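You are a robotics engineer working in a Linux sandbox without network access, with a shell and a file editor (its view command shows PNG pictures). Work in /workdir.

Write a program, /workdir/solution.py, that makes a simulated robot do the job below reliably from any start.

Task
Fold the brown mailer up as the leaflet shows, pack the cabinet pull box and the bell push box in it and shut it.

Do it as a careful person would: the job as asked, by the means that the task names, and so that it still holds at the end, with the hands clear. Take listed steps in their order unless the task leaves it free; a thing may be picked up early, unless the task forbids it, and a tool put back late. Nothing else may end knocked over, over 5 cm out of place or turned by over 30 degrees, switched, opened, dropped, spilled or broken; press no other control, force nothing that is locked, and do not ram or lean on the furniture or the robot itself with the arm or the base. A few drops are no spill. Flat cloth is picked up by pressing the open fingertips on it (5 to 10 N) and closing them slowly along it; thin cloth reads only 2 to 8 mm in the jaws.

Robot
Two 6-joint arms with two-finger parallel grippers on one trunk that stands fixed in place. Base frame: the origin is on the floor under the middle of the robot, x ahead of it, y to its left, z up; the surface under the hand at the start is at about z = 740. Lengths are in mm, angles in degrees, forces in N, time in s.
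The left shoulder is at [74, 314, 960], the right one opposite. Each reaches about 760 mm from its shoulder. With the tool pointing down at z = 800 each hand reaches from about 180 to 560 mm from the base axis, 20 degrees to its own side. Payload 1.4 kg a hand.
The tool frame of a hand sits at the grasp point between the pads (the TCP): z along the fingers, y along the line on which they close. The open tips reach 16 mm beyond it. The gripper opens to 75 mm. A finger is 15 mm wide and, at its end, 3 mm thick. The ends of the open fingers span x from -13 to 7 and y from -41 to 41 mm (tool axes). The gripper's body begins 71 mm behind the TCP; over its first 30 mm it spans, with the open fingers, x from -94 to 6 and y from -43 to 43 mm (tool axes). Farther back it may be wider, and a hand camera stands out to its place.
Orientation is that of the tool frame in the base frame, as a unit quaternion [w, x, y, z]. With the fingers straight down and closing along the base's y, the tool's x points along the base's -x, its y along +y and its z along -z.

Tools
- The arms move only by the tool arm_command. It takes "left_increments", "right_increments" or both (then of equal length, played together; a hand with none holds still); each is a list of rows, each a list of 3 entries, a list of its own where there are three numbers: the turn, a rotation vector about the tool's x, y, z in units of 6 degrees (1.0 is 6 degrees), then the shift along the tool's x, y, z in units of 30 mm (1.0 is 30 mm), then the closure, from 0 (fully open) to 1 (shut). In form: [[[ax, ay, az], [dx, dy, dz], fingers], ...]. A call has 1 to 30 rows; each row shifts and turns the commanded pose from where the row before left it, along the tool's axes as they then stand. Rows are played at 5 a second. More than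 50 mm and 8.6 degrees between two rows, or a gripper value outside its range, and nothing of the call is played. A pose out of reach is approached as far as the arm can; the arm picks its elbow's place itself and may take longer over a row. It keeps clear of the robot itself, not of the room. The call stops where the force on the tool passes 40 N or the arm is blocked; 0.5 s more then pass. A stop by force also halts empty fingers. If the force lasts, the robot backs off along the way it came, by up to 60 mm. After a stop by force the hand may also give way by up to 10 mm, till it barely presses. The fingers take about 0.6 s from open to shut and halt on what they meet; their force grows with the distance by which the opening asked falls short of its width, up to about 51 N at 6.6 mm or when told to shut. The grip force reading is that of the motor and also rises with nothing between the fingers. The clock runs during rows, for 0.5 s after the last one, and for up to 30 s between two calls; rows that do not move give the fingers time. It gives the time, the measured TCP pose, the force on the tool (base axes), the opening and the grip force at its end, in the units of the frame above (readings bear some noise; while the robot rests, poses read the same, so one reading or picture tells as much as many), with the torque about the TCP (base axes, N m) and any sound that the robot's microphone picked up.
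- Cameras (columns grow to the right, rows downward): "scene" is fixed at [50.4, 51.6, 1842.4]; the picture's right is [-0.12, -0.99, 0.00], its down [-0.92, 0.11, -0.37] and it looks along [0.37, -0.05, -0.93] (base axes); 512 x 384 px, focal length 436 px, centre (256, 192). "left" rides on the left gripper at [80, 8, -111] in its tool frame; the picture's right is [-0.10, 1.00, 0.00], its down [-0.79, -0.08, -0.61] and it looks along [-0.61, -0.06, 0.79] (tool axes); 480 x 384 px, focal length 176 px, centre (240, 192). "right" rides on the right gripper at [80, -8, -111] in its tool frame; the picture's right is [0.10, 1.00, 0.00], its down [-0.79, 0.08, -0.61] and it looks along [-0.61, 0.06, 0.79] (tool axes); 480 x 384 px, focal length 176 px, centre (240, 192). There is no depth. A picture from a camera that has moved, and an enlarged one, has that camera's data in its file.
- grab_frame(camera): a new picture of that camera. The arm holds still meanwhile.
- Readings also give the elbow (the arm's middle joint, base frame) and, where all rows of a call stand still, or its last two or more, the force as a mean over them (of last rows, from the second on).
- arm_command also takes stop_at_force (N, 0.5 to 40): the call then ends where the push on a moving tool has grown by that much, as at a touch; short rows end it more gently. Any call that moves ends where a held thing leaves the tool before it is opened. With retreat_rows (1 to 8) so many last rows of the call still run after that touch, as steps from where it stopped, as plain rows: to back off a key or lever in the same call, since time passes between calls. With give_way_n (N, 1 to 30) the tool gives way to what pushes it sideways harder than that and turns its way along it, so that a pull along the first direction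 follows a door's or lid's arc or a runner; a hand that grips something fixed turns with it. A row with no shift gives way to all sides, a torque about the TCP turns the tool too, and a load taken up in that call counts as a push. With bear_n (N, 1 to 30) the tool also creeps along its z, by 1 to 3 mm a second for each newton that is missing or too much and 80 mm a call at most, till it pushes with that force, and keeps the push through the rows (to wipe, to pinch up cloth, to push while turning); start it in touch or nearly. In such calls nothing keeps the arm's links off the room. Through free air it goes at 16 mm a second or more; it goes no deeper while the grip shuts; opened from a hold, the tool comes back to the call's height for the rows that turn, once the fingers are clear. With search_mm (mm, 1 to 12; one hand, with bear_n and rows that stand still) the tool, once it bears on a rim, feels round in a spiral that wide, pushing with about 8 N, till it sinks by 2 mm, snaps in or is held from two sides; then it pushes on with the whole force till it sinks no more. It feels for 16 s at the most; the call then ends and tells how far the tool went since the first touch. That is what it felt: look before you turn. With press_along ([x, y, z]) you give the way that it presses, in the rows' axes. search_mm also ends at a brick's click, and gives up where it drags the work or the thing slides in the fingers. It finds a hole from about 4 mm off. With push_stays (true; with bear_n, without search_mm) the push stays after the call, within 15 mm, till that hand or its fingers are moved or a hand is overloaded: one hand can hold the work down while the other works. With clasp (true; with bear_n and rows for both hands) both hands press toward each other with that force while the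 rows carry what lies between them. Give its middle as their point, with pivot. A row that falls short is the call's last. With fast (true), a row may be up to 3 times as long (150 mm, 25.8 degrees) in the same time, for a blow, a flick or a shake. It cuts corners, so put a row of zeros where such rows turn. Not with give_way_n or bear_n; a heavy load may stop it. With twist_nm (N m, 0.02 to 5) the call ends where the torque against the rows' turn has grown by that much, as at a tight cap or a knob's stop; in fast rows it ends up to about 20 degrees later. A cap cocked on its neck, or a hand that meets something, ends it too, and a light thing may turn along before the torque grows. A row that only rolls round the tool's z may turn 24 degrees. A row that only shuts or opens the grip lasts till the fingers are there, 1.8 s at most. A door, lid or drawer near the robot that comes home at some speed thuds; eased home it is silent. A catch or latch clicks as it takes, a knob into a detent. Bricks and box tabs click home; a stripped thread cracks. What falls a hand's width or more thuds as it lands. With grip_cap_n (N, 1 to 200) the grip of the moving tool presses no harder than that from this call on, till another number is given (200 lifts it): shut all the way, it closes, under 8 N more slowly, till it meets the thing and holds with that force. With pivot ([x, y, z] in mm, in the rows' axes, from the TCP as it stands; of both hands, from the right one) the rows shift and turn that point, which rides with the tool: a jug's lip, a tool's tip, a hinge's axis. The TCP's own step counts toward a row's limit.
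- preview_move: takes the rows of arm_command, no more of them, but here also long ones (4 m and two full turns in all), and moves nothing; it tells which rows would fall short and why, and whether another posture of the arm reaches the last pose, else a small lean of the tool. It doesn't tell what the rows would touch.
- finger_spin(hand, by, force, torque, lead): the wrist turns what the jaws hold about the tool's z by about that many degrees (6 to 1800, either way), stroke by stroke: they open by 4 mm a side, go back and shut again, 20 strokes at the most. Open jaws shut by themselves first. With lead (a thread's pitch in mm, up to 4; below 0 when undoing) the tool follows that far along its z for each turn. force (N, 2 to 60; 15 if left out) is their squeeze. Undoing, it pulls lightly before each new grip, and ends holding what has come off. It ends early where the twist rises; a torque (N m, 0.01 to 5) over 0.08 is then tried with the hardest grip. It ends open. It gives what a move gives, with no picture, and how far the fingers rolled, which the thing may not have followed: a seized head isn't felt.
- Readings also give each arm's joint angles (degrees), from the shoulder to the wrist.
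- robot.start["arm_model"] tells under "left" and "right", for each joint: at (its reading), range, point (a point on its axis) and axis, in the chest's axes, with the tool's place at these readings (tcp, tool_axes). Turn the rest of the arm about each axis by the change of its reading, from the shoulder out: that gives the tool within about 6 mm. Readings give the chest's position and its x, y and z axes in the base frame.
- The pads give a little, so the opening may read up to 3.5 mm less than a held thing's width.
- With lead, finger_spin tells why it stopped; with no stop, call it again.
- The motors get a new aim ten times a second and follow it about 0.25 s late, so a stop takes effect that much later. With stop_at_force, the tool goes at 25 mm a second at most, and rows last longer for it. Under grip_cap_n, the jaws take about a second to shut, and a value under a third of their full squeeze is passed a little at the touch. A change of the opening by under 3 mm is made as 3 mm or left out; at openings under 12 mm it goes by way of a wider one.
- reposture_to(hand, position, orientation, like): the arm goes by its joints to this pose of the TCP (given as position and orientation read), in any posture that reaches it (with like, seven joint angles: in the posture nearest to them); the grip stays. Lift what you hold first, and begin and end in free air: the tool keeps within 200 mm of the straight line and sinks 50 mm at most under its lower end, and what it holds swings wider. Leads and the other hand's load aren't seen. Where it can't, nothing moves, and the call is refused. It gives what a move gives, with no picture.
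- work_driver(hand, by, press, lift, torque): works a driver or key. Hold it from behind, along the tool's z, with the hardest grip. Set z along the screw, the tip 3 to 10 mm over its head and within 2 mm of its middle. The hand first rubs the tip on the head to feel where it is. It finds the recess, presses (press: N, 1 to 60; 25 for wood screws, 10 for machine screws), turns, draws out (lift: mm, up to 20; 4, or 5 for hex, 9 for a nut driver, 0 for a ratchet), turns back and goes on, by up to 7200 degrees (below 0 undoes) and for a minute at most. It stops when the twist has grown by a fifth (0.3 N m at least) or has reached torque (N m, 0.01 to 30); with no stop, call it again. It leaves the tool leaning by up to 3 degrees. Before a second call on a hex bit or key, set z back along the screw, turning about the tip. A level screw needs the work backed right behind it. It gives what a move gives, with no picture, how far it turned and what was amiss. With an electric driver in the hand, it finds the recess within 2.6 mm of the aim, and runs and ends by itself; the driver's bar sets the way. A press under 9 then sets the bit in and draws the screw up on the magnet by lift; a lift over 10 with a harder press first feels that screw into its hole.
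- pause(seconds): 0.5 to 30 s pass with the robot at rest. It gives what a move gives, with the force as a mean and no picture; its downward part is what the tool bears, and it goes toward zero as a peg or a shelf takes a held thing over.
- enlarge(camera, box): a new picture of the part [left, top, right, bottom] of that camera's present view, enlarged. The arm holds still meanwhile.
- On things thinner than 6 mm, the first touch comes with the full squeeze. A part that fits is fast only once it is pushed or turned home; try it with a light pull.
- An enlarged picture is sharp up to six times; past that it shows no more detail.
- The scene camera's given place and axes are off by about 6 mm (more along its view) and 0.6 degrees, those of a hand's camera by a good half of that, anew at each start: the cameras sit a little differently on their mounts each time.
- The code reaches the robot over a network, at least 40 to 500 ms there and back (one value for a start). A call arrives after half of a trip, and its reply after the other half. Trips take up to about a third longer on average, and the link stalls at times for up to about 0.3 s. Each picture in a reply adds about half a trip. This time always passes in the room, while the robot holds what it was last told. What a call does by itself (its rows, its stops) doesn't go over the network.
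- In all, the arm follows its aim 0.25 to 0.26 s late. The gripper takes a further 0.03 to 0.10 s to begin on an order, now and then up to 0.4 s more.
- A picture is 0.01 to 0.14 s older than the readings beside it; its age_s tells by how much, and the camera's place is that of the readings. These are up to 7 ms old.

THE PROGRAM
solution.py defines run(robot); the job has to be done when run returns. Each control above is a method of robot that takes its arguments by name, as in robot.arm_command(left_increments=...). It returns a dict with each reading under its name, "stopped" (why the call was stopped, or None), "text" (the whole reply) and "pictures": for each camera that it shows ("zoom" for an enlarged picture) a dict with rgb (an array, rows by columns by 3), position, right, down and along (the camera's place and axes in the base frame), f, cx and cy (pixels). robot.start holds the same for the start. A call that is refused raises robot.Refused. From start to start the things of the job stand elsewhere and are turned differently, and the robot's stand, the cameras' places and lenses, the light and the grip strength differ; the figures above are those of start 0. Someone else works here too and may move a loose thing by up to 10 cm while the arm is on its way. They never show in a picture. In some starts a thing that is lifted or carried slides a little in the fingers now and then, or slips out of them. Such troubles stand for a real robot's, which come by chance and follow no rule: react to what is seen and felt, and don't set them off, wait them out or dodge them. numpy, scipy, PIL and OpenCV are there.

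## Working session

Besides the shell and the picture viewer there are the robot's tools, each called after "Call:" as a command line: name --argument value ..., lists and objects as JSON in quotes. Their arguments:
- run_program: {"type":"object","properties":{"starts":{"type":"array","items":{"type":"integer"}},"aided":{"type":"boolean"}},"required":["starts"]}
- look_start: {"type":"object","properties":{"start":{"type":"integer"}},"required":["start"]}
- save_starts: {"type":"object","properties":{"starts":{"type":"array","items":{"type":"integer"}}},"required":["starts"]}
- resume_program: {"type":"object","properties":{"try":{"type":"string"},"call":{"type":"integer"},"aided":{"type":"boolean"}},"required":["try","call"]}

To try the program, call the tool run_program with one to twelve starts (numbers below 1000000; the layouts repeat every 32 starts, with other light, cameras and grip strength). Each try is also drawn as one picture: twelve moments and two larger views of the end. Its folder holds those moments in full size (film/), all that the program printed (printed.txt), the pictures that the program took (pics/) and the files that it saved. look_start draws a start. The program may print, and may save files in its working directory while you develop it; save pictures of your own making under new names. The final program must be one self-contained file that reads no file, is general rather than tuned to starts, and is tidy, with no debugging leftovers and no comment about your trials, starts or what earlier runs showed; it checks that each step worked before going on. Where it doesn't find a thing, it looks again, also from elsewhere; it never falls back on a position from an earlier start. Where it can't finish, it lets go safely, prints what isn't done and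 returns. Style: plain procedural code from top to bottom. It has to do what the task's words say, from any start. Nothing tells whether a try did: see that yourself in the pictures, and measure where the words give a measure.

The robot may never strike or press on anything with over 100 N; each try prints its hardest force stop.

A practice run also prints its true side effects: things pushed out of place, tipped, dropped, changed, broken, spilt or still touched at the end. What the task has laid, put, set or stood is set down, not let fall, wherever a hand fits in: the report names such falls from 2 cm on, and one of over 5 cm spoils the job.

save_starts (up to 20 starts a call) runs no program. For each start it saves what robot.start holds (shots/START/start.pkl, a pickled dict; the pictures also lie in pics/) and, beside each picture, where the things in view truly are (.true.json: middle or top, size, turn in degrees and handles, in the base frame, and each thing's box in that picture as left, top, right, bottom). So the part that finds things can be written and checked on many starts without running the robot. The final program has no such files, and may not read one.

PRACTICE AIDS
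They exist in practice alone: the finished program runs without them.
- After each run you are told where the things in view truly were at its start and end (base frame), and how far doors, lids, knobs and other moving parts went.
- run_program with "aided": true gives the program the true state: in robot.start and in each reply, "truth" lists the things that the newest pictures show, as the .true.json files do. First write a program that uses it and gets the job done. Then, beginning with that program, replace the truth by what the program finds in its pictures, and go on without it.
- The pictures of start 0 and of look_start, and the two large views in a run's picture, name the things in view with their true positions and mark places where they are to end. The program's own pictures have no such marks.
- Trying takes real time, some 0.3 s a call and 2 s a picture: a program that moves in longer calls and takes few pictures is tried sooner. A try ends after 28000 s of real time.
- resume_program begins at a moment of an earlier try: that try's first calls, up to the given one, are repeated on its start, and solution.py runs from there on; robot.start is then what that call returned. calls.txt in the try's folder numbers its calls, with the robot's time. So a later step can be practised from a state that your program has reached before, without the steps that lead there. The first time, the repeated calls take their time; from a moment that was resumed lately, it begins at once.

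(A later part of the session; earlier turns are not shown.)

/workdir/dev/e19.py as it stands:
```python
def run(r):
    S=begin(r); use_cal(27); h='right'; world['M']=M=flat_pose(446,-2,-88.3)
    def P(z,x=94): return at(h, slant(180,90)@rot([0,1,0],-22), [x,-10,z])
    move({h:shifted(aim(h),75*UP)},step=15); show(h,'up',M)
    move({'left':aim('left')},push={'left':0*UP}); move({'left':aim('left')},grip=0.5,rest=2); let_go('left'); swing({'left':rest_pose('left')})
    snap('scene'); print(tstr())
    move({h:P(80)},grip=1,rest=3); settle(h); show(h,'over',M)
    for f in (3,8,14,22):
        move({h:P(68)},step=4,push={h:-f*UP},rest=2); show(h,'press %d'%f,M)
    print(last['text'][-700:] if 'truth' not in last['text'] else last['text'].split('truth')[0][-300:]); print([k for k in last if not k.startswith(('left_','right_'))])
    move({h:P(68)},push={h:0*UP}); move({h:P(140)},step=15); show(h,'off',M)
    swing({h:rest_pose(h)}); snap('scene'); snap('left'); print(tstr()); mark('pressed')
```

```bash
cd /workdir; cat dev/job.py dev/dbg.py; cat b.sh p.sh; cat e18.py e19.py
```

```text
# ---------------------------------------------------------------- poses about the mailer
world = {'M': np.eye(4), 'angles': {}}
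FLIP_X, FLIP_Y = np.diag([-1.0, 1, 1, 1]), np.diag([1.0, -1, 1, 1])


def slant(heading, dip, roll=90):
    """Tool pointing toward heading (degrees from X) and down by dip; roll turns the camera up from below."""
    z = rot(UP, heading) @ rot([0, 1, 0], dip) @ [1, 0, 0]
    below = rot(UP, heading) @ rot([0, 1, 0], dip) @ [0, 0, -1]
    return axes(z, x=rot(z, roll) @ below)


def at(hand, R, point, tip=TIP):
    """Pose with the tip at a point of the mailer frame; given for the right hand, mirrored for the left."""
    T = pose(R, np.asarray(point, float) - R @ tip)
    return world['M'] @ (T if hand == 'right' else FLIP_X @ T @ FLIP_Y)


def own(hand, v):
    """A vector of the right hand's version of the mailer frame, in the base frame."""
    return world['M'][:3, :3] @ (np.asarray(v, float) * [SIDE[hand], 1, 1])


def hold(hand, R, x, y, force=20):
    """Presses the shut fingers on the mailer's floor."""
    arms[hand]['tip'] = TIP
    swing({hand: at(hand, R, [x, y, 90])}, grip=1)
    move({hand: at(hand, R, [x, y, 8])}, step=15, rest=1)
    move({hand: at(hand, R, [x, y, 1])}, step=4)
    move({hand: aim(hand)}, push={hand: -force * UP})


def let_go(hand, height=100):
    move({hand: aim(hand)}, push={hand: 0 * UP})
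    move({hand: shifted(aim(hand), height * UP)}, step=20)


def rest_pose(hand):
    return pose(axes([0, 0, -1], x=[-1, 0, 0]), [270, -SIDE[hand] * 380, 950])


def prise(hand, hinge, out, length, camera, lean, top=38):
    """Bends a flat panel up: one finger bears behind its crease, the other lifts its edge. True if the edge was held."""
    out, hinge = np.array([*out, 0.0]), np.array([*hinge, 1.5])
    gap = min(75, length + 11)
    camera = np.array([*camera, 0.0])
    flat = rot(np.cross(UP, camera), lean) @ axes([0, 0, -1], x=camera)
    s = np.sign(flat[:, 1] @ out)
    heel = np.array([7 if lean < 0 else -4, -s * gap / 2, 15])
    place = lambda a, up=0: at(hand, rot(np.cross(out, UP), a) @ flat, hinge + (length + 4.5 - gap) * out + up * UP, heel)
    bear = lambda share: np.array([heel[0], share * heel[1] * SIDE[hand], 15])
    swing({hand: place(-3, 60)}, grip=1 - gap / 75)
    move({hand: place(-3, 7)}, step=15, rest=2)
    settle(hand)
    arms[hand]['tip'] = bear(0)
    move({hand: place(-3)}, step=3)
    move({hand: place(-3)}, push={hand: -8 * UP}, rest=1)
    arms[hand]['tip'] = bear(0.4)
    move({hand: place(-3)}, push={hand: -18 * UP}, rest=1)
    move({hand: place(-3)}, grip=1, rest=7, grip_cap_n=12)
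    before = last[hand + '_finger_gap']
    arms[hand]['tip'] = bear(1)
    move({hand: place(top)}, turn=3, rest=1)
    held = last[hand + '_finger_gap'] > length - 8
    print('  prise', before, last[hand + '_finger_gap'], tstr())
    move({hand: aim(hand)}, grip=0, rest=2)
    move({hand: aim(hand)}, push={hand: 0 * UP})
    move({hand: place(top / 2, 60)}, step=15)
    return held


def crease_torque(angle, length=190):
    """N mm that a crease takes while it is being bent to that angle."""
    return (13 * min(1, angle / 15) + 0.36 * angle) * 4.0 * length / 190


def sweep_wall(hand, sy, path):
    """Pushes the front (sy -1) or back (sy 1) wall along (angle, radius, x, heading, dip), leaning into its crease."""
    for a, r, x, heading, dip in path:
        c, s = np.cos(np.radians(a)), np.sin(np.radians(a))
        goal = at(hand, slant(heading, dip), [x, sy * (HALF_Y + r * c + 5 * s), max(1.5, r * s - 5 * c)])
        move({hand: goal}, step=8, turn=4, push={hand: own(hand, [0, -sy * s, c]) * crease_torque(a) / r})
        show(hand, str(a), world['M'])


def slide_under(hand, R, start, end):
    """Sets the shut fingers down beside a bent panel and slides them under its edge."""
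    arms[hand]['tip'] = TIP
    swing({hand: at(hand, R, [*start, 60])}, grip=1)
    move({hand: at(hand, R, [*start, 6])}, step=15, rest=1)
    settle(hand)
    move({hand: [at(hand, R, [*start, 1]), at(hand, R, [*end, 1])]}, step=6, rest=1)
    show(hand, 'under', world['M'])


def raise_front():
    hold('left', slant(180, 58), 10, 25)
    slide_under('right', slant(138, 33), (65, -146), (65, -114))
    sweep_wall('right', -1, [(25, 52, 60, 138, 33), (45, 48, 55, 138, 35), (65, 44, 50, 138, 45), (90, 40, 50, 138, 55),
                             (115, 42, 50, 138, 60), (140, 46, 50, 138, 65)])
    move({'right': at('right', slant(138, 68), [50, -14, 17])}, step=6, push={'right': -15 * UP}, rest=40)
    show('right', 'pressed', world['M'])
    move({'right': at('right', slant(138, 60), [50, -45, 46])}, step=10, push={'right': 0 * UP})
    move({'right': [at('right', slant(138, 55), p) for p in ([50, -85, 46], [60, -110, 90])]}, step=15)
    let_go('left')


def wing_grip(a, depth=114):
    """The left hand's hold on the lid's wing while the back wall stands at angle a."""
    bend = np.interp(a, [0, 30, 60, 90, 115, 145], [30, 25, 15, -5, -22, -36])
    F = panel_frames({'back': a, 'right wing': bend})['right wing']
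    return at('left', F[:3, :3] @ slant(191, 0), apply(F, [depth, 192, 0]))


def raise_back():
    hold('right', slant(150, 55), 35, -15)
    arms['left']['tip'] = TIP
    grip = wing_grip(0)
    before = shifted(grip, own('left', [42, 0, 0]))
    swing({'left': shifted(before, 60 * UP)}, grip=0.62)
    move({'left': shifted(before, 6 * UP)}, step=15, rest=1)
    settle('left')
    move({'left': [before, grip]}, step=6, rest=1); show('left', 'in', world['M'])
    move({'left': grip}, grip=1, rest=4, grip_cap_n=200); show('left', 'pinch', world['M'])
    for a in range(15, 100, 16):
        normal = [0, -np.sin(np.radians(a)), np.cos(np.radians(a))]
        move({'left': [wing_grip(a - 8), wing_grip(a)]}, step=14, turn=4, push={'left': own('left', normal) * crease_torque(a) / 80})
        show('left', str(a), world['M'])
    move({'left': aim('left')}, push={'left': -6 * UP})
    let_go('right', 30)
    move({'right': at('right', slant(150, 55), [210, -40, 110])}, step=20); show('left', 'alone', world['M'])
    for a in (110, 125, 137, 148):
        move({'left': [wing_grip(a - 6), wing_grip(a)]}, step=10, turn=4); show('left', str(a), world['M'])
    snap('scene')
    move({'left': [wing_grip(a) for a in (135, 120, 105, 90, 78)]}, step=14, turn=4, push={'left': -2 * UP})
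    move({'left': aim('left')}, push={'left': 0 * UP}); show('left', 'back', world['M'])
    move({'left': aim('left')}, grip=0.3, rest=2)
    move({'left': wing_grip(78, 175)}, step=15)


def flat_pose(x, y, yaw):
    return pose(rot(UP, yaw), [x, y, 741.5])


def presser(hand, point):
    """Pose of shut fingers standing on a point, leaning back toward their shoulder the farther off it is."""
    away = point[:2] - [60, -300 * SIDE[hand]]
    R = slant(np.degrees(np.arctan2(away[1], away[0])), np.interp(np.linalg.norm(away), [330, 560], [80, 55]), -60 * SIDE[hand])
    return pose(R, point - R @ TIP)


def drag_flat(goal):
    """Slides the flat blank toward a pose with a finger of each hand on it."""
    M = world['M']
    turn = rotvec(goal[:3, :3] @ M[:3, :3].T)[2]
    share = min(1, 55 / (abs(turn) + 1e-6))
    way = [between(M, goal, s) for s in np.linspace(0, share, 6)]
    spots = np.array([(x, y, 0.5) for x, y in [(0, 0), (0, 95), (0, 185), (0, -95), (60, 190), (-60, 190)]
                      + [(s * x, y) for s in (1, -1) for x, y in ((135, 0), (203, 0), (120, 92), (120, -92), (60, 95), (60, -95))]])
    tracks = np.array([apply(T, spots) for T in way])
    reach = {h: np.linalg.norm(tracks[..., :2] - [60, -300 * SIDE[h]], axis=-1) for h in HANDS}
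    cost = {h: (np.maximum(np.abs(reach[h] - 400) - 70, 0).max(0) + np.maximum(270 - tracks[..., 0], 0).max(0)) for h in HANDS}
    across = (tracks[:, :, None, 1] - tracks[:, None, :, 1]).min(0)
    total = cost['left'][:, None] + cost['right'][None] + 3 * np.maximum(190 - across, 0) - 0.1 * np.minimum(across, 320)
    picks = dict(zip(HANDS, np.unravel_index(total.argmin(), total.shape)))
    track = {h: tracks[:, picks[h]] for h in HANDS}
    print('  drag', round(turn), {h: spots[picks[h]][:2] for h in HANDS}, round(total.min()))
    place = lambda k, up=0: {h: presser(h, track[h][k] + up * UP) for h in HANDS}
    for h in HANDS:
        arms[h]['tip'] = TIP
    swing(place(0, 70), grip=1)
    move(place(0, 6), step=15, rest=1)
    move(place(0), step=4, push={h: -7 * UP for h in HANDS}, rest=1)
    for k in range(1, len(way)):
        pull = {h: track[h][k] - track[h][k - 1] for h in HANDS}
        move(place(k), step=10, push={h: 4 * pull[h] / max(np.linalg.norm(pull[h]), 5) - 7 * UP for h in HANDS})
    for h in HANDS: show(h, '   end')
    move({h: aim(h) for h in HANDS}, push={h: 0 * UP for h in HANDS})
    move({h: shifted(aim(h), 70 * UP) for h in HANDS}, step=15)


def grasp_pose(P, flip, lean, height=7):
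    """Tool pose over a box lying at P (x along its length), the jaws across it."""
    R = rot([0, 1, 0], lean) @ axes([0, 0, -1], x=[flip, 0, 0])
    return P @ pose(R, [0, 0, height] - R @ TIP)


def best_grasp(hand, places):
    options = [(flip, lean) for flip in (1, -1) for lean in (0, -12, 12, -24, 24, -34, 34)]
    score = lambda o: min(15, *[posture(hand, grasp_pose(P, *o))[1] for P in places]) - abs(o[1]) / 10
    return max(options, key=score)


def carry(hand, start, goal):
    how = best_grasp(hand, [start, goal])
    A, B = grasp_pose(start, *how), grasp_pose(goal, *how)
    swing({hand: shifted(A, 70 * UP)}, grip=0)
    move({hand: shifted(A, 25 * UP)}, step=20, rest=1)
    settle(hand)
    move({hand: A}, step=10, rest=1)
    move({hand: A}, grip=1, rest=6, grip_cap_n=15)
    print('  carry', how, last[hand + '_finger_gap'])
    move({hand: [shifted(A, 30 * UP), shifted(B, 30 * UP)]}, step=20)
    move({hand: B}, step=8, rest=1)
    move({hand: B}, grip=0, rest=3)
    move({hand: shifted(B, 80 * UP)}, step=20)


def front_grip(hand, lift=0):
    F = panel_frames({'front': world['angles']['front']})['front']
    return at(hand, F[:3, :3] @ axes([-0.4, 1, 0], x=[1, 0, 0]), apply(F, [55, -HALF_Y - 42 - lift, 0]))


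def take_front(hand):
    arms[hand]['tip'] = TIP
    swing({hand: front_grip(hand, 70)}, grip=0.45)
    move({hand: front_grip(hand)}, step=15, rest=1)
    settle(hand)
    move({hand: aim(hand)}, grip=1, rest=4, grip_cap_n=200); show(hand, 'pinch', world['M'])


def follow(hand, grip):
    """Moves the believed place of the mailer by as much as the hand that grips it is off its grip."""
    world['M'] = shifted(world['M'], (apply(tool_pose(hand), TIP) - apply(grip, TIP)) * [1, 1, 0])


def lean_front(hand, angle, force=12):
    world['angles']['front'] = angle
    move({hand: aim(hand)}, push={hand: -force * UP})
    move({hand: front_grip(hand)}, step=6, turn=4, rest=1); show(hand, 'lean', world['M'])
    follow(hand, front_grip(hand))
    move({hand: front_grip(hand)})


def leave_front(hand):
    move({hand: aim(hand)}, push={hand: 0 * UP})
    move({hand: aim(hand)}, grip=0.5, rest=2)
    move({hand: front_grip(hand, 80)}, step=20)


def shift_mailer(hand, goal):
    """Slides the mailer to a pose by its front wall."""
    M, way = world['M'], []
    for s in np.linspace(0, 1, 5)[1:]:
        world['M'] = between(M, goal, s)
        way.append(front_grip(hand))
    move({hand: way}, step=15, turn=4, rest=1)


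def fold_ear(hand, wall):
    """Sweeps an ear round till it lies against its wall, so that it springs back square."""
    sy = 1 if wall == 'back' else -1
    def spot(e, reach=40, up=0, give=0):
        F = panel_frames({wall: world['angles'][wall] - give, f'right {wall} ear': e})[f'right {wall} ear']
        R = slant(np.interp(e, [40, 130], [180, 120]), np.interp(e, [40, 130], [45, 62])) if sy > 0 else \
            slant(np.interp(e, [-20, 40], [170, 150]), 60, np.interp(e, [-20, 60], [55, 90]))
        return at(hand, R, apply(F, [94.9 + reach, sy * (HALF_Y + 30), -5]) + up * UP), own(hand, F[:3, 2])
    first = min(0, world['angles'].get(f'{hand} {wall} ear', 0)) - 25
    arms[hand]['tip'] = TIP
    swing({hand: shifted(spot(first, 75 if sy > 0 else 45, 30)[0], (0 if sy > 0 else 50) * UP)}, grip=1)
    move({hand: spot(first)[0]}, step=15)
    for e in range(0, 166, 33):
        move({hand: [spot(e - 16)[0], spot(e)[0]]}, step=10, turn=5, push={hand: spot(e)[1] * crease_torque(e, 60) / 40})
    move({hand: spot(175, give=8 * (sy > 0))[0]}, step=5, rest=10)
    show(hand, wall + ' ear', world['M'])
    move({hand: [spot(130)[0], spot(100)[0], spot(70)[0]]}, step=12, push={hand: 0 * UP})
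    move({hand: spot(70, 40, 70)[0]}, step=20)


def hold_back_ear(hand):
    """Takes a back ear between the fingers and presses it down, which stands the back wall upright."""
    wall, ear = world['angles']['back'], world['angles'][hand + ' back ear']
    def grip(wall, ear, up=0):
        F = panel_frames({'back': wall, 'right back ear': ear})['right back ear']
        R = F[:3, :3] @ panel_frames({'back': 90, 'right back ear': 90})['right back ear'][:3, :3].T
        return at(hand, R @ slant(90, 42, 0), apply(F, [94.9 + 38, HALF_Y + 30, 0]) + up * UP)
    arms[hand]['tip'] = TIP
    swing({hand: grip(wall, ear, 70)}, grip=0.5)
    move({hand: grip(wall, ear)}, step=15, rest=1)
    settle(hand)
    move({hand: aim(hand)}, grip=1, rest=4, grip_cap_n=200); show(hand, 'pinch', world['M'])
    move({hand: aim(hand)}, push={hand: -5 * UP})
    move({hand: grip(91, 90)}, step=4, turn=3, push={hand: -15 * UP}, rest=2); show(hand, 'upright', world['M'])


def roll_side(hand):
    """Lifts a side, rolls it over the ears between the open fingers and squeezes it home."""
    slide_under(hand, slant(180, 33), (254, -15), (222, -15))
    for outer, top, inner, reach, dip in ((20, 6, 25, 52, 33), (45, 10, 36, 50, 33), (68, 10, 42, 48, 35), (80, 12, 58, 46, 42),
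                                          (83, 12, 85, 46, 50), (84, 12, 110, 46, 62), (85, 18, 130, 44, 75),
                                          (87, 45, 118, 42, 83), (90, 90, 90, 42, 90)):
        F = panel_frames({'right outer': outer, 'right top': top, 'right inner': inner})['right inner']
        tip = apply(F, [172 + reach, -15 - outer / 12, -3])
        wall = 101 + 38 / np.tan(np.radians(outer))
        gap = 0 if outer < 60 else min(75, (wall - tip[0]) / np.sin(np.radians(dip))) if outer > 75 else 75
        R = slant(180, dip) @ rot([0, 1, 0], np.interp(outer, [20, 70], [0, -22]))
        upper = np.array([1.5, np.sign(R[2, 1] - R[0, 1]) * gap / 2, 15])
        push = own(hand, F[:3, 2]) * crease_torque(inner, 120) / reach * (inner < 115)
        move({hand: at(hand, R, tip, upper)}, step=8, turn=3, gap=gap, push={hand: push}, rest=1)
        show(hand, f'{outer},{top},{inner}', world['M'])
        if inner in (110, 118): snap(hand)
    move({hand: aim(hand)}, grip=1, rest=4, grip_cap_n=200); show(hand, 'squeeze', world['M']); snap(hand)
    mark('squeezed')
    move({hand: aim(hand)}, grip=0.65, rest=3); show(hand, 'open', world['M'])
    move({hand: shifted(aim(hand), 90 * UP)}, step=15)


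# ---------------------------------------------------------------- development aids
import pickle
np.set_printoptions(precision=1, suppress=True, linewidth=200)
LOG = []
KEY = {'wall top': 'top', 'outer wall': 'outer', 'inner wall': 'inner', 'lid wing': 'wing', 'front wall': 'front', 'back wall': 'back', 'tuck flap': 'flap'}
def short(n):
    n = n.replace('brown mailer ', '')
    for a, b in KEY.items(): n = n.replace(a, b)
    return n
def true_angles(tr=None):
    import collections
    return collections.defaultdict(float, {short(t['name']): t['now'] for t in (tr or last.get('truth') or []) if 'now' in t})
def true_mailer(tr=None):
    m = [t for t in (tr or last.get('truth') or []) if t['name'] == 'brown mailer']
    return '%d,%d,%d,%d,%d' % (*m[0]['centre'], m[0]['yaw'], m[0]['tilt']) if m else ''
def tstr():
    ab = lambda k: ''.join(w[0] for w in k.split()).upper() if ' ' in k else k
    return str(true_mailer()) + ' ' + ' '.join(f'{ab(k)}={v:.0f}' for k, v in sorted(true_angles().items()) if abs(v) > 0.9)
def snap(cam, box=None):
    r = robot.enlarge(camera=cam, box=[int(b) for b in box]) if box is not None else robot.grab_frame(camera=cam)
    p = r['pictures']['zoom' if box is not None else cam]
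    if 'truth' in r: last['truth'] = r['truth']
    LOG.append(dict(cam=cam, box=box, pic=p, state={k: v for k, v in last.items() if k not in ('pictures', 'text')}, arms={h: dict(a) for h, a in arms.items()}))
    return p
def save():
    pickle.dump(dict(log=LOG, start=robot.start), open('log.pkl', 'wb'))
def show(h, tag='', M=None, tip=(1.5, 0, 15)):
    T = tool_pose(h); A = aim(h); Mi = inv(M) if M is not None else np.eye(4)
    want = apply(Mi @ A, tip); tip = apply(Mi @ T, tip)
    print(f"{tag} {h[0]} tip={tip} err={tip - want} F={np.array(last[h + '_ft_force'])} g={last[h + '_finger_gap']:.0f} {tstr()}")
CAL = {11: {'left': ([0.09, -0.19, 0.83, -2.05, -0.25, -0.52], [1.57, -2.47, 4.52, 0.07, 0.19, 0.09]),
            'right': ([-0.27, -0.35, 0.76, -0.64, -0.58, -0.74], [2.95, 3.29, -3.96, -0.2, 0.03, -0.13])},
       27: {'left': ([-1.3, -0.75, 1.56, -0.6, -2.22, 2.16], [-1.8, -0.34, -2.0, 0.06, -0.17, -0.08]), 'right': ([0.29, -1.32, 2.26, -2.45, 0.24, 3.28], [-1.18, 0.82, -0.14, 0.45, -0.08, 0.06])}}
def use_cal(n):
    for h in HANDS:
        arms[h]['offset'] = np.array(CAL[n][h][0]); arms[h]['mount'] = np.array(CAL[n][h][1])
FLATC = {'front': (0, -94.7), 'back': (0, 95.2), 'lid': (0, 188.2), 'flap': (0, 278)}
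for _s, _k in (('left', -1), ('right', 1)):
    FLATC.update({_s + ' ' + n: (_k * x, y) for n, x, y in (('front ear', 122.5, -93.7), ('back ear', 122.5, 93.7), ('outer', 132, 0), ('top', 168.9, 0), ('inner', 205.1, 0), ('wing', 112, 189))})
KNOWN = {}
def true_M(tr=None):
    tr = tr or last['truth']; KNOWN.update(true_angles(tr)); F = panel_frames(KNOWN)
    m = [t for t in tr if t['name'] == 'brown mailer'][0]
    A = [[0, 0, 0]]; B = [m['centre']]
    for t in tr:
        n = short(t['name'])
        if n in FLATC:
            A.append(apply(F[n], [*FLATC[n], 0])); B.append(t['centre'])
    A = np.array(A, float); B = np.array(B, float)
    f = lambda x: np.r_[(apply(pose(rot(UP, x[2]), [x[0], x[1], 741.5]), A) - B)[:, :2].ravel(), (x[2] - m['yaw']) * 1.0]
    x = least_squares(f, [*m['centre'][:2], m['yaw']], loss='soft_l1').x
    return pose(rot(UP, x[2]), [x[0], x[1], 741.5])

def remarks(reply):
    for line in reply['text'].split('\n'):
        if not line.startswith(('t:', 'left_', 'right_', 'chest', 'truth', 'stops so far')) and 'joints allow' not in line and line.strip():
            print('  >>', line[:300])
def preview(h, T):
    D = inv(arms[h]['sent']) @ T
    r = robot.preview_move(**{h + '_increments': [[(rotvec(D[:3, :3]) / 6).tolist(), (D[:3, 3] / 30).tolist(), 0.0]]})
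    return r['text']

RESUME = None
class Counter:
    """Counts the calls, so that a checkpoint knows its call number."""
    def __init__(s, r, n=0): s.r = r; s.n = n; s.start = r.start; s.Refused = getattr(r, 'Refused', Exception); s.dry = hasattr(r, 'T') and isinstance(r.T, dict)
    def __getattr__(s, k):
        def f(*a, **kw):
            s.n += 1
            return getattr(s.r, k)(*a, **kw)
        return f
def mark(name, **extra):
    pickle.dump(dict(n=robot.n, arms=arms, last={k: v for k, v in last.items() if k != 'pictures'}, known=dict(KNOWN), extra=extra, world=globals().get('world')), open(f'mark_{name}.pkl', 'wb'))
    print(f'[{name} call {robot.n} t={last["t"]:.0f}]', tstr())
def begin(r):
    global robot
    if RESUME is None:
        connect(Counter(r)); return None
    import base64
    S = pickle.loads(base64.b64decode(RESUME)); robot = Counter(r, S['n']); arms.update(S['arms']); last.update(S['last']); KNOWN.update(S['known'])
    if S['world'] is not None: world.update(S['world'])
    if robot.dry: r.resume(S)
    return S
#!/bin/bash
# b.sh exp.py [run mark]
cd /workdir/dev; cat base.py model.py arm.py $(ls sight.py job.py 2>/dev/null) dbg.py "$1" > ../solution.py
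if [ -n "$2" ]; then f=$(ls -d /workdir/runs/${2}* | tail -1)/mark_$3.pkl; echo "RESUME = '$(base64 -w0 $f)'" >> ../solution.py; python3 -c "import pickle;print('$f call',pickle.load(open('$f','rb'))['n'])"; fi
python3 -m py_compile ../solution.py
#!/bin/bash
cat $(ls -d /workdir/runs/${1}* | tail -1)/printed.txtcat: e18.py: No such file or directory
cat: e19.py: No such file or directory
```

```bash
cd /workdir; cat dev/e15.py dev/e18.py dev/e19.py; cat dry.py dev/check.py dev/lib.py dev/cal2.py dev/flatfit.py; cat sheet.py film.py; ls runs | tail -5
```

```text
def see(dry=None):
    swing({h:rest_pose(h) for h in HANDS}); snap('scene'); print('see',tstr())
    if not robot.dry: world['M']=true_M()
    elif dry is not None: world['M']=dry
def item(n):
    t=[t for t in last['truth'] if t['name'].startswith(n)][0]
    return pose(rot(UP,t['yaw']),[*t['centre'][:2],740])
def run(r):
    S=begin(r); use_cal(27); F=flat_pose(410,110,-56)
    if S is None:
        see(true_M())
        carry('left',item('cabinet'),pose(rot(UP,180),[400,520,740]))
        for k in range(3):
            drag_flat(F); see(F)
            d=apart(world['M'],F)
            if d[0]<15 and d[1]<4: break
        mark('placed')
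        for a in (('left',(87.1,190),(1,0),57.1,(0,-1),34,45),('left',(30,-61.5),(0,-1),66.2,(1,0),20,45)):
            for k in range(3):
                if prise(*a): break
        see(); mark('prised')
        raise_front(); see(); mark('front')
    raise_back(); see(); mark('back')
def see(dry=None, **ang):
    swing({h:rest_pose(h) for h in HANDS}); snap('scene'); print('see',tstr())
    if not robot.dry: world['M']=true_M(); world['angles'].update(KNOWN)
    else:
        if dry is not None: world['M']=dry
        world['angles'].update({k.replace('_',' '):v for k,v in ang.items()})
def note():
    KNOWN.update(true_angles()); 
    if not robot.dry: world['angles'].update(KNOWN)
def run(r):
    S=begin(r); use_cal(27); C=flat_pose(435,10,-90); world['angles'].update(KNOWN)
    if STAGE<1:
        raise_front(); see(front=88,left_front_ear=-25,right_front_ear=-25); mark('front')
    if STAGE<2:
        raise_back(); see(flat_pose(431,106,-56),back=70); take_front('right'); shift_mailer('right',C); leave_front('right'); see(C); mark('square')
    if STAGE<3:
        for h in ('right','left'):
            take_front(OTHER[h]); shift_mailer(OTHER[h],C); lean_front(OTHER[h],74)
            fold_ear(h,'back'); fold_ear(h,'front')
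            swing({h:rest_pose(h)}); lean_front(OTHER[h],92); leave_front(OTHER[h])
            note(); see(left_back_ear=85,back=55)
        mark('ears')
    h='right'
    if STAGE<4:
        for k in range(3):
            if prise(h,(172,0),(1,0),63.8,(0,-1),18,45) or robot.dry: break
        note(); mark('prised')
    hold_back_ear('left'); mark('held'); roll_side(h); swing({h:rest_pose(h)})
    move({'left':aim('left')},push={'left':0*UP}); move({'left':aim('left')},grip=0.5,rest=2); let_go('left'); see(); mark('side')
STAGE=2
def run(r):
    S=begin(r); use_cal(27); h='right'; world['M']=M=flat_pose(446,-2,-88.3)
    def P(z,x=94): return at(h, slant(180,90)@rot([0,1,0],-22), [x,-10,z])
    move({h:shifted(aim(h),75*UP)},step=15); show(h,'up',M)
    move({'left':aim('left')},push={'left':0*UP}); move({'left':aim('left')},grip=0.5,rest=2); let_go('left'); swing({'left':rest_pose('left')})
    snap('scene'); print(tstr())
    move({h:P(80)},grip=1,rest=3); settle(h); show(h,'over',M)
    for f in (3,8,14,22):
        move({h:P(68)},step=4,push={h:-f*UP},rest=2); show(h,'press %d'%f,M)
    print(last['text'][-700:] if 'truth' not in last['text'] else last['text'].split('truth')[0][-300:]); print([k for k in last if not k.startswith(('left_','right_'))])
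    move({h:P(68)},push={h:0*UP}); move({h:P(140)},step=15); show(h,'off',M)
    swing({h:rest_pose(h)}); snap('scene'); snap('left'); print(tstr()); mark('pressed')
# kinematic dry run of solution.py: dry.py START
import sys,pickle,runpy,numpy as np,os,json,glob
from scipy.spatial.transform import Rotation as R
st=pickle.load(open(f'/workdir/shots/{sys.argv[1]}/start.pkl','rb'))
st['truth']=json.load(open(f'/workdir/shots/{sys.argv[1]}/pics/000_scene.true.json'))['things']
os.makedirs('/tmp/dry',exist_ok=True); os.chdir('/tmp/dry')
G=runpy.run_path('/workdir/solution.py'); g=G['run'].__globals__
exec(open('/workdir/dev/check.py').read(),g)
class Robot:
    class Refused(Exception): pass
    start=st
    def __init__(s):
        s.s={k:v for k,v in st.items() if k not in('pictures','arm_model')}; s.T={}; s.n=0
        for h in('left','right'):
            w,x,y,z=st[h+'_orientation']; s.T[h]=g['pose'](R.from_quat([x,y,z,w]).as_matrix(),st[h+'_position'])
    def arm_command(s,**k):
        worst=[999,999,999,999]; n=max(len(k.get(h+'_increments') or []) for h in g['HANDS'])
        if not hasattr(s,'q'): s.q={h:g['read_joints'](h) for h in g['HANDS']}; s.gap={h:75 for h in g['HANDS']}
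        TT=dict(s.T)
        for i in range(n):
            for h in g['HANDS']:
                if k.get(h+'_increments'):
                    a,d,f=k[h+'_increments'][i]; TT[h]=TT[h]@g['twist'](np.r_[np.array(d)*30,np.array(a)*6]); s.q[h]=g['inverse'](h,TT[h],s.q[h],False)[0]; s.gap[h]=75*(1-f)
            if i%2==0 or i==n-1:
                B={h:g['arm_balls'](h,s.q[h],s.gap[h]) for h in g['HANDS']}
                worst=np.minimum(worst,[g['gap_between'](B['left'],B['right']),min(map(g['gap_plate'],B.values())),g['margin']('left',s.q['left']),g['margin']('right',s.q['right'])])
        s.n+=1
        if worst[0]<25 or worst[1]<20 or min(worst[2:])<4: print('  !! call',s.n,'arms,plate,jl,jr',np.round(worst),s.q['left'].round() if worst[2]<4 else '',s.q['right'].round() if worst[3]<4 else '')
        for h in('left','right'):
            rows=k.get(h+'_increments')
            if not rows: continue
            assert len(rows)<=30
            for a,d,f in rows:
                assert np.linalg.norm(a)*6<=8.6 and np.linalg.norm(d)*30<=50 and 0<=f<=1,(a,d,f)
                s.T[h]=s.T[h]@g['twist'](np.r_[np.array(d)*30,np.array(a)*6])
            q=g['arms'][h]['q']; T=g['forward'](h,q)[0]
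            x,y,z,w=R.from_matrix(T[:3,:3]).as_quat(); s.s[h+'_orientation']=[w,x,y,z]; s.s[h+'_position']=list(T[:3,3]); s.s[h+'_joint angles']=list(np.insert(q,2,0)); s.s[h+'_finger_gap']=75*(1-f); n=len(rows)
        s.s['t']=round(s.s['t']+n*.2+.7,1); return dict(s.s,pictures={},stopped=None,text='')
    def resume(s,S):
        s.s=dict(S['last']); s.T={h:S['arms'][h]['sent'] for h in g['HANDS']}; s.q={h:S['arms'][h]['q'] for h in g['HANDS']}; s.gap={h:75*(1-S['arms'][h]['grip']) for h in g['HANDS']}
    def reposture_to(s,**k): return dict(s.s)
    def preview_move(s,**k): return dict(text="")
    def pause(s,seconds): s.s['t']+=seconds; return dict(s.s)
    def grab_frame(s,camera): return dict(pictures=st['pictures'])
    def enlarge(s,camera,box): return dict(pictures={'zoom':st['pictures'][camera]})
r=Robot(); G['run'](r); print('dry ok, t=',r.s['t'])
# clearance model (offline)
def _finger():
    P=[]
    for z in (15,10,3,-5,-15,-25,-35,-45,-55,-66):
        x0=np.interp(-z,[-15,35,52,70],[-4,-50,-94,-94]); t=np.interp(-z,[-15,12,55,70],[2.5,6.5,22,22])
        for x in np.linspace(x0,7,max(2,int((7-x0)/9))):
            P+= [(x,0,z),(x,t,z)]
    return np.array(P,float)
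FING=_finger()
BODY=np.array([(x,y,-81,10) for x in np.linspace(-84,-4,6) for y in np.linspace(-33,33,5)]+[(-44,0,z,29) for z in (-112,-125,-140)]+[(-44,0,-166,34)]
   +[(x,0,-118,14) for x in (-5,15,35,55)]+[(86,y,-118,21) for y in (-8,8)],float)
def hand_balls(T,gap):
    F=np.vstack([(FING+[0,gap/2,0])*[1,s,1] for s in (1,-1)])
    return np.c_[apply(T,np.vstack([F,BODY[:,:3]])),np.r_[np.zeros(len(F)),BODY[:,3]]]
def arm_balls(h,q,gap):
    T,ax,pt=forward(h,q); w=apply(T,[-44.3,0,-166])
    L=[(pt[1],pt[2],40),(pt[2],pt[3],38),(pt[3],w,33),(w,pt[4]+unit(pt[4]-w)*10,30)]
    return np.vstack([hand_balls(T,gap)]+[np.c_[np.linspace(a,b,int(np.linalg.norm(b-a)/25)+2),np.full(int(np.linalg.norm(b-a)/25)+2,r)] for a,b,r in L])
def gap_between(A,B):
    from scipy.spatial.distance import cdist
    return (cdist(A[:,:3],B[:,:3])-A[:,3:]-B[:,3]).min()
def gap_plate(A):
    A=A[A[:,0]<400]; A=A[np.hypot(A[:,0]-70,np.abs(A[:,1])-300)>110]
    if not len(A): return 200
    d=np.maximum(np.abs(A[:,:3]-[32,0,886])-[133,425,7],0)
    return (np.linalg.norm(d,axis=1)-A[:,3]).min()
def gap_panels(A,M,ang):
    out={}
    for n,F in panel_frames(ang).items():
        p=apply(inv(M@F),A[:,:3]); o=PANELS[n][3]; a=o; b=np.roll(o,-1,0)
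        t=np.clip(((p[:,None,:2]-a)*(b-a)).sum(-1)/((b-a)**2).sum(-1),0,1)
        d=np.linalg.norm(p[:,None,:2]-a-t[...,None]*(b-a),axis=-1).min(1)*~inside(o,p[:,:2])
        out[n]=(np.hypot(d,np.maximum(np.abs(p[:,2])-1.5,0))-A[:,3]).min()
    return out
def margin(h,q):
    lo,hi=arms[h]['range'].T
    return min((q-lo).min(),(hi-q).min(),q[2]-25)
import glob,sys,os
for _f in ('base','model','arm','dbg'): exec(open(f'/workdir/dev/{_f}.py').read())
def load(n=''):
    return pickle.load(open(sorted(glob.glob(f'/workdir/runs/{n}*'))[-1]+'/log.pkl','rb'))
exec(open('/workdir/dev/check.py').read())
class _R: pass
_r=_R(); _r.start=pickle.load(open('/workdir/shots/27/start.pkl','rb')); connect(_r)
def Mat(x,y,yaw): return pose(rot(UP,yaw),[x,y,741.5])
def ok(h,T,gap=75):
    q,m=posture(h,T); B=arm_balls(h,q,gap)
    return m,gap_plate(B),(B[len(FING)*2:,2]-B[len(FING)*2:,3]).min()-740
exec(open('/workdir/dev/lib.py').read())
class R: pass
np.set_printoptions(precision=2)
for st in (11,15,27):
    D=pickle.load(open(f'/workdir/dev/cal{st}.pkl','rb')); r=R(); r.start=D['start']; connect(r)
    out={}
    for h in HANDS:
        E=[e for e in D['log'][1:] if e['cam']==h and e['n']>100 and e['res']<0.3]
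        Q=[];C=[];W=[]
        for e in E:
            last.update(e['state']); Q.append(read_joints(h)); c=inv(read_pose(h))@camera_pose(e['pic']); C.append(c); W.append(e['true']@c)
        def res(x,raw=False):
            o=[]
            for q,c,w in zip(Q,C,W):
                P=forward(h,q+joint_error(h,q,x[:6]))[0]@c@twist(x[6:12])
                o.append(np.r_[P[:3,3]-w[:3,3],rotvec(P[:3,:3]@w[:3,:3].T)])
            o=np.array(o)
            return o if raw else np.r_[(o*[1,1,1,3,3,3]).ravel(),x[:6]/3,x[6:9]/3,x[9:12]/.4]
        x=least_squares(res,np.zeros(12)).x; out[h]=(x[:6].round(2).tolist(),x[6:].round(2).tolist()); print(res(x,True).std(0))
    print(st,out)
exec(open('/workdir/dev/motion.py').read()); exec(open('/workdir/dev/model.py').read())
import pickle,glob
from scipy.ndimage import map_coordinates
def brown(pic):
    im=cv2.GaussianBlur(pic['rgb'].astype('f4'),(0,0),0.7)
    return (im[...,0]-im[...,2])/(im.sum(-1)+60), im.mean(-1)
def twist(d):
    return pose(Rot.from_rotvec(d[3:]).as_matrix(),d[:3])
def flatfit(pic,M,verbose=False):
    """returns camera<-mailer"""
    B,L=brown(pic); T=inv(camera_pose(pic))@M
    im=cv2.GaussianBlur(pic['rgb'].astype('f4'),(0,0),0.7); RB=im[...,0]-im[...,2]
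    keep=~RIM_SLIT; at=RIM_AT[keep]; out=RIM_OUT[keep]
    for rng_ in (25,18,12,8,5,3,3,2):
        cam=inv(T)[:3,3]; P=at.copy(); P[:,2]=np.where(((cam-at)*out).sum(1)>0,-1.5,1.5)
        q=apply(T,P); uv=to_pixels(pic,q); tan=np.cross([0,0,1],out)
        t=to_pixels(pic,apply(T,P+tan))-uv; n=np.stack([t[:,1],-t[:,0]],1); n/=np.linalg.norm(n,axis=1,keepdims=True)+1e-9
        n*=np.sign(((to_pixels(pic,apply(T,P+out))-uv)*n).sum(1))[:,None]
        s=np.arange(-rng_-2,rng_+2.1,0.5); pts=uv[:,None]+s[None,:,None]*n[:,None]
        g=lambda I:map_coordinates(I,[pts[...,1],pts[...,0]],order=1,cval=np.nan)
        b=g(B); l=g(L); rb=g(RB)
        score=(b[:,:-8]-b[:,8:]); score[(l[:,8:]<48)|np.isnan(score)]=0
        j=score.argmax(1); ok=(score.max(1)>0.06)&(q[:,2]>20)
        d=np.nan_to_num(np.maximum(rb[:,:-1]-rb[:,1:],0))**2; sm=(s[:-1]+s[1:])/2
        w=d*(np.abs(sm[None]-s[j+4][:,None])<2); e=(w*sm).sum(1)/(w.sum(1)+1e-9)
        z=q[:,2:]; dq=np.c_[n*pic['f']/z,-(n*q[:,:2]).sum(1,keepdims=True)*pic['f']/z**2]
        J=np.c_[dq,np.cross(q,dq)][ok]; e=e[ok]; x=np.zeros(6)
        for it in range(6):
            r=e-J@x; W=1/(1+(r/max(0.4,rng_/6))**2)
            x=np.linalg.solve(J.T@(J*W[:,None])+np.diag([1/100]*3+[100]*3),J.T@(W*e))
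        T=twist(x)@T
    return T,ok.sum(),np.median(np.abs(r)),uv[ok]
def mailer_truth(tr):
    m=[t for t in tr if t['name']=='brown mailer'][0]
    A=[];Bq=[]
    key={'wall top':'top','outer wall':'outer','inner wall':'inner','lid wing':'wing','front wall':'front','back wall':'back','tuck flap':'flap'}
    yaw=m['yaw']; ys=[yaw]
    M=pose(rot([0,0,1],yaw),[*m['centre'][:2],741.5])
    return M
if __name__=='__main__':
  for st in (15,11,27):
    D=pickle.load(open(f'/workdir/runs/007_start{st}/log.pkl','rb')); M=mailer_truth(D['start']['truth'])
    for e in D['log'][1:]:
        T,n,res,uv=flatfit(e['pic'],M); h=e['cam']
        C=camera_pose(e['pic']); Ct=M@inv(T); Tr=read(h,e['state']); Tt=Ct@inv(C)@Tr
        e['true']=Tt; e['n']=n; e['res']=res
        if st==15: print(st,h,n,round(res,2),'dp',Tt[:3,3]-Tr[:3,3],'dcam',Ct[:3,3]-C[:3,3],'dR',np.degrees(Rot.from_matrix(Tt[:3,:3]@Tr[:3,:3].T).as_rotvec()),np.array(e['state'][h+'_joint angles']))
    pickle.dump(D,open(f'/workdir/dev/cal{st}.pkl','wb'))
import sys,glob,numpy as np,cv2
# usage: sheet.py run|last cols [scale] [ids or a:b]
d=sorted(glob.glob('/workdir/runs/*'))[-1] if sys.argv[1]=='last' else sorted(glob.glob(f'/workdir/runs/{sys.argv[1]}*'))[-1]
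c=int(sys.argv[2]); sc=float(sys.argv[3]) if len(sys.argv)>3 else 1
fs=[f for f in sorted(glob.glob(d+'/pics/*.png'),key=lambda f:int(f.split('/')[-1].split('_')[0])) if '/000_' not in f]
sel=sys.argv[4:]
if sel and sel[0].isalpha():
    fs=[f for f in fs if sel[0] in f.split('/')[-1]]; sel=sel[1:]
if sel:
    if ':' in sel[0]: fs=eval('fs['+sel[0]+']')
    else: fs=[f for f in fs if str(int(f.split('/')[-1].split('_')[0])) in sel]
ims=[]
for f in fs:
    im=cv2.imread(f); t=np.zeros((384,512,3),np.uint8); t[:im.shape[0],:im.shape[1]]=im[:384,:512]
    t=cv2.resize(t,None,fx=sc,fy=sc,interpolation=cv2.INTER_AREA)
    cv2.putText(t,f.split('/')[-1][:-4],(2,14),0,0.5,(0,255,255),1); ims.append(t)
while len(ims)%c: ims.append(ims[0]*0)
cv2.imwrite('/workdir/pics/s.png',np.vstack([np.hstack(ims[i:i+c]) for i in range(0,len(ims),c)]))
print(d,len(fs))
import sys,glob,numpy as np,cv2
# film.py run cols scale x0 y0 x1 y1 [idx...]
d=sorted(glob.glob('/workdir/runs/'+('' if sys.argv[1]=='last' else sys.argv[1])+'*'))[-1]
c=int(sys.argv[2]); sc=float(sys.argv[3]); x0,y0,x1,y1=map(int,sys.argv[4:8])
fs=sorted(glob.glob(d+'/film/*.png'))
if sys.argv[8:]: fs=[fs[int(i)] for i in sys.argv[8:]]
ims=[]
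for f in fs:
    t=cv2.resize(cv2.imread(f)[y0:y1,x0:x1],None,fx=sc,fy=sc,interpolation=cv2.INTER_CUBIC); t=(255*(t/255.)**.75).astype('u1')
    cv2.putText(t,f.split('/')[-1][:-4],(2,14),0,0.5,(0,255,255),1); ims.append(t)
while len(ims)%c: ims.append(ims[0]*0)
cv2.imwrite('/workdir/pics/s.png',np.vstack([np.hstack(ims[i:i+c]) for i in range(0,len(ims),c)])); print(cv2.imread(fs[0]).shape)
033_start27
034_start27
035_start27
036_start27
037_start27
```

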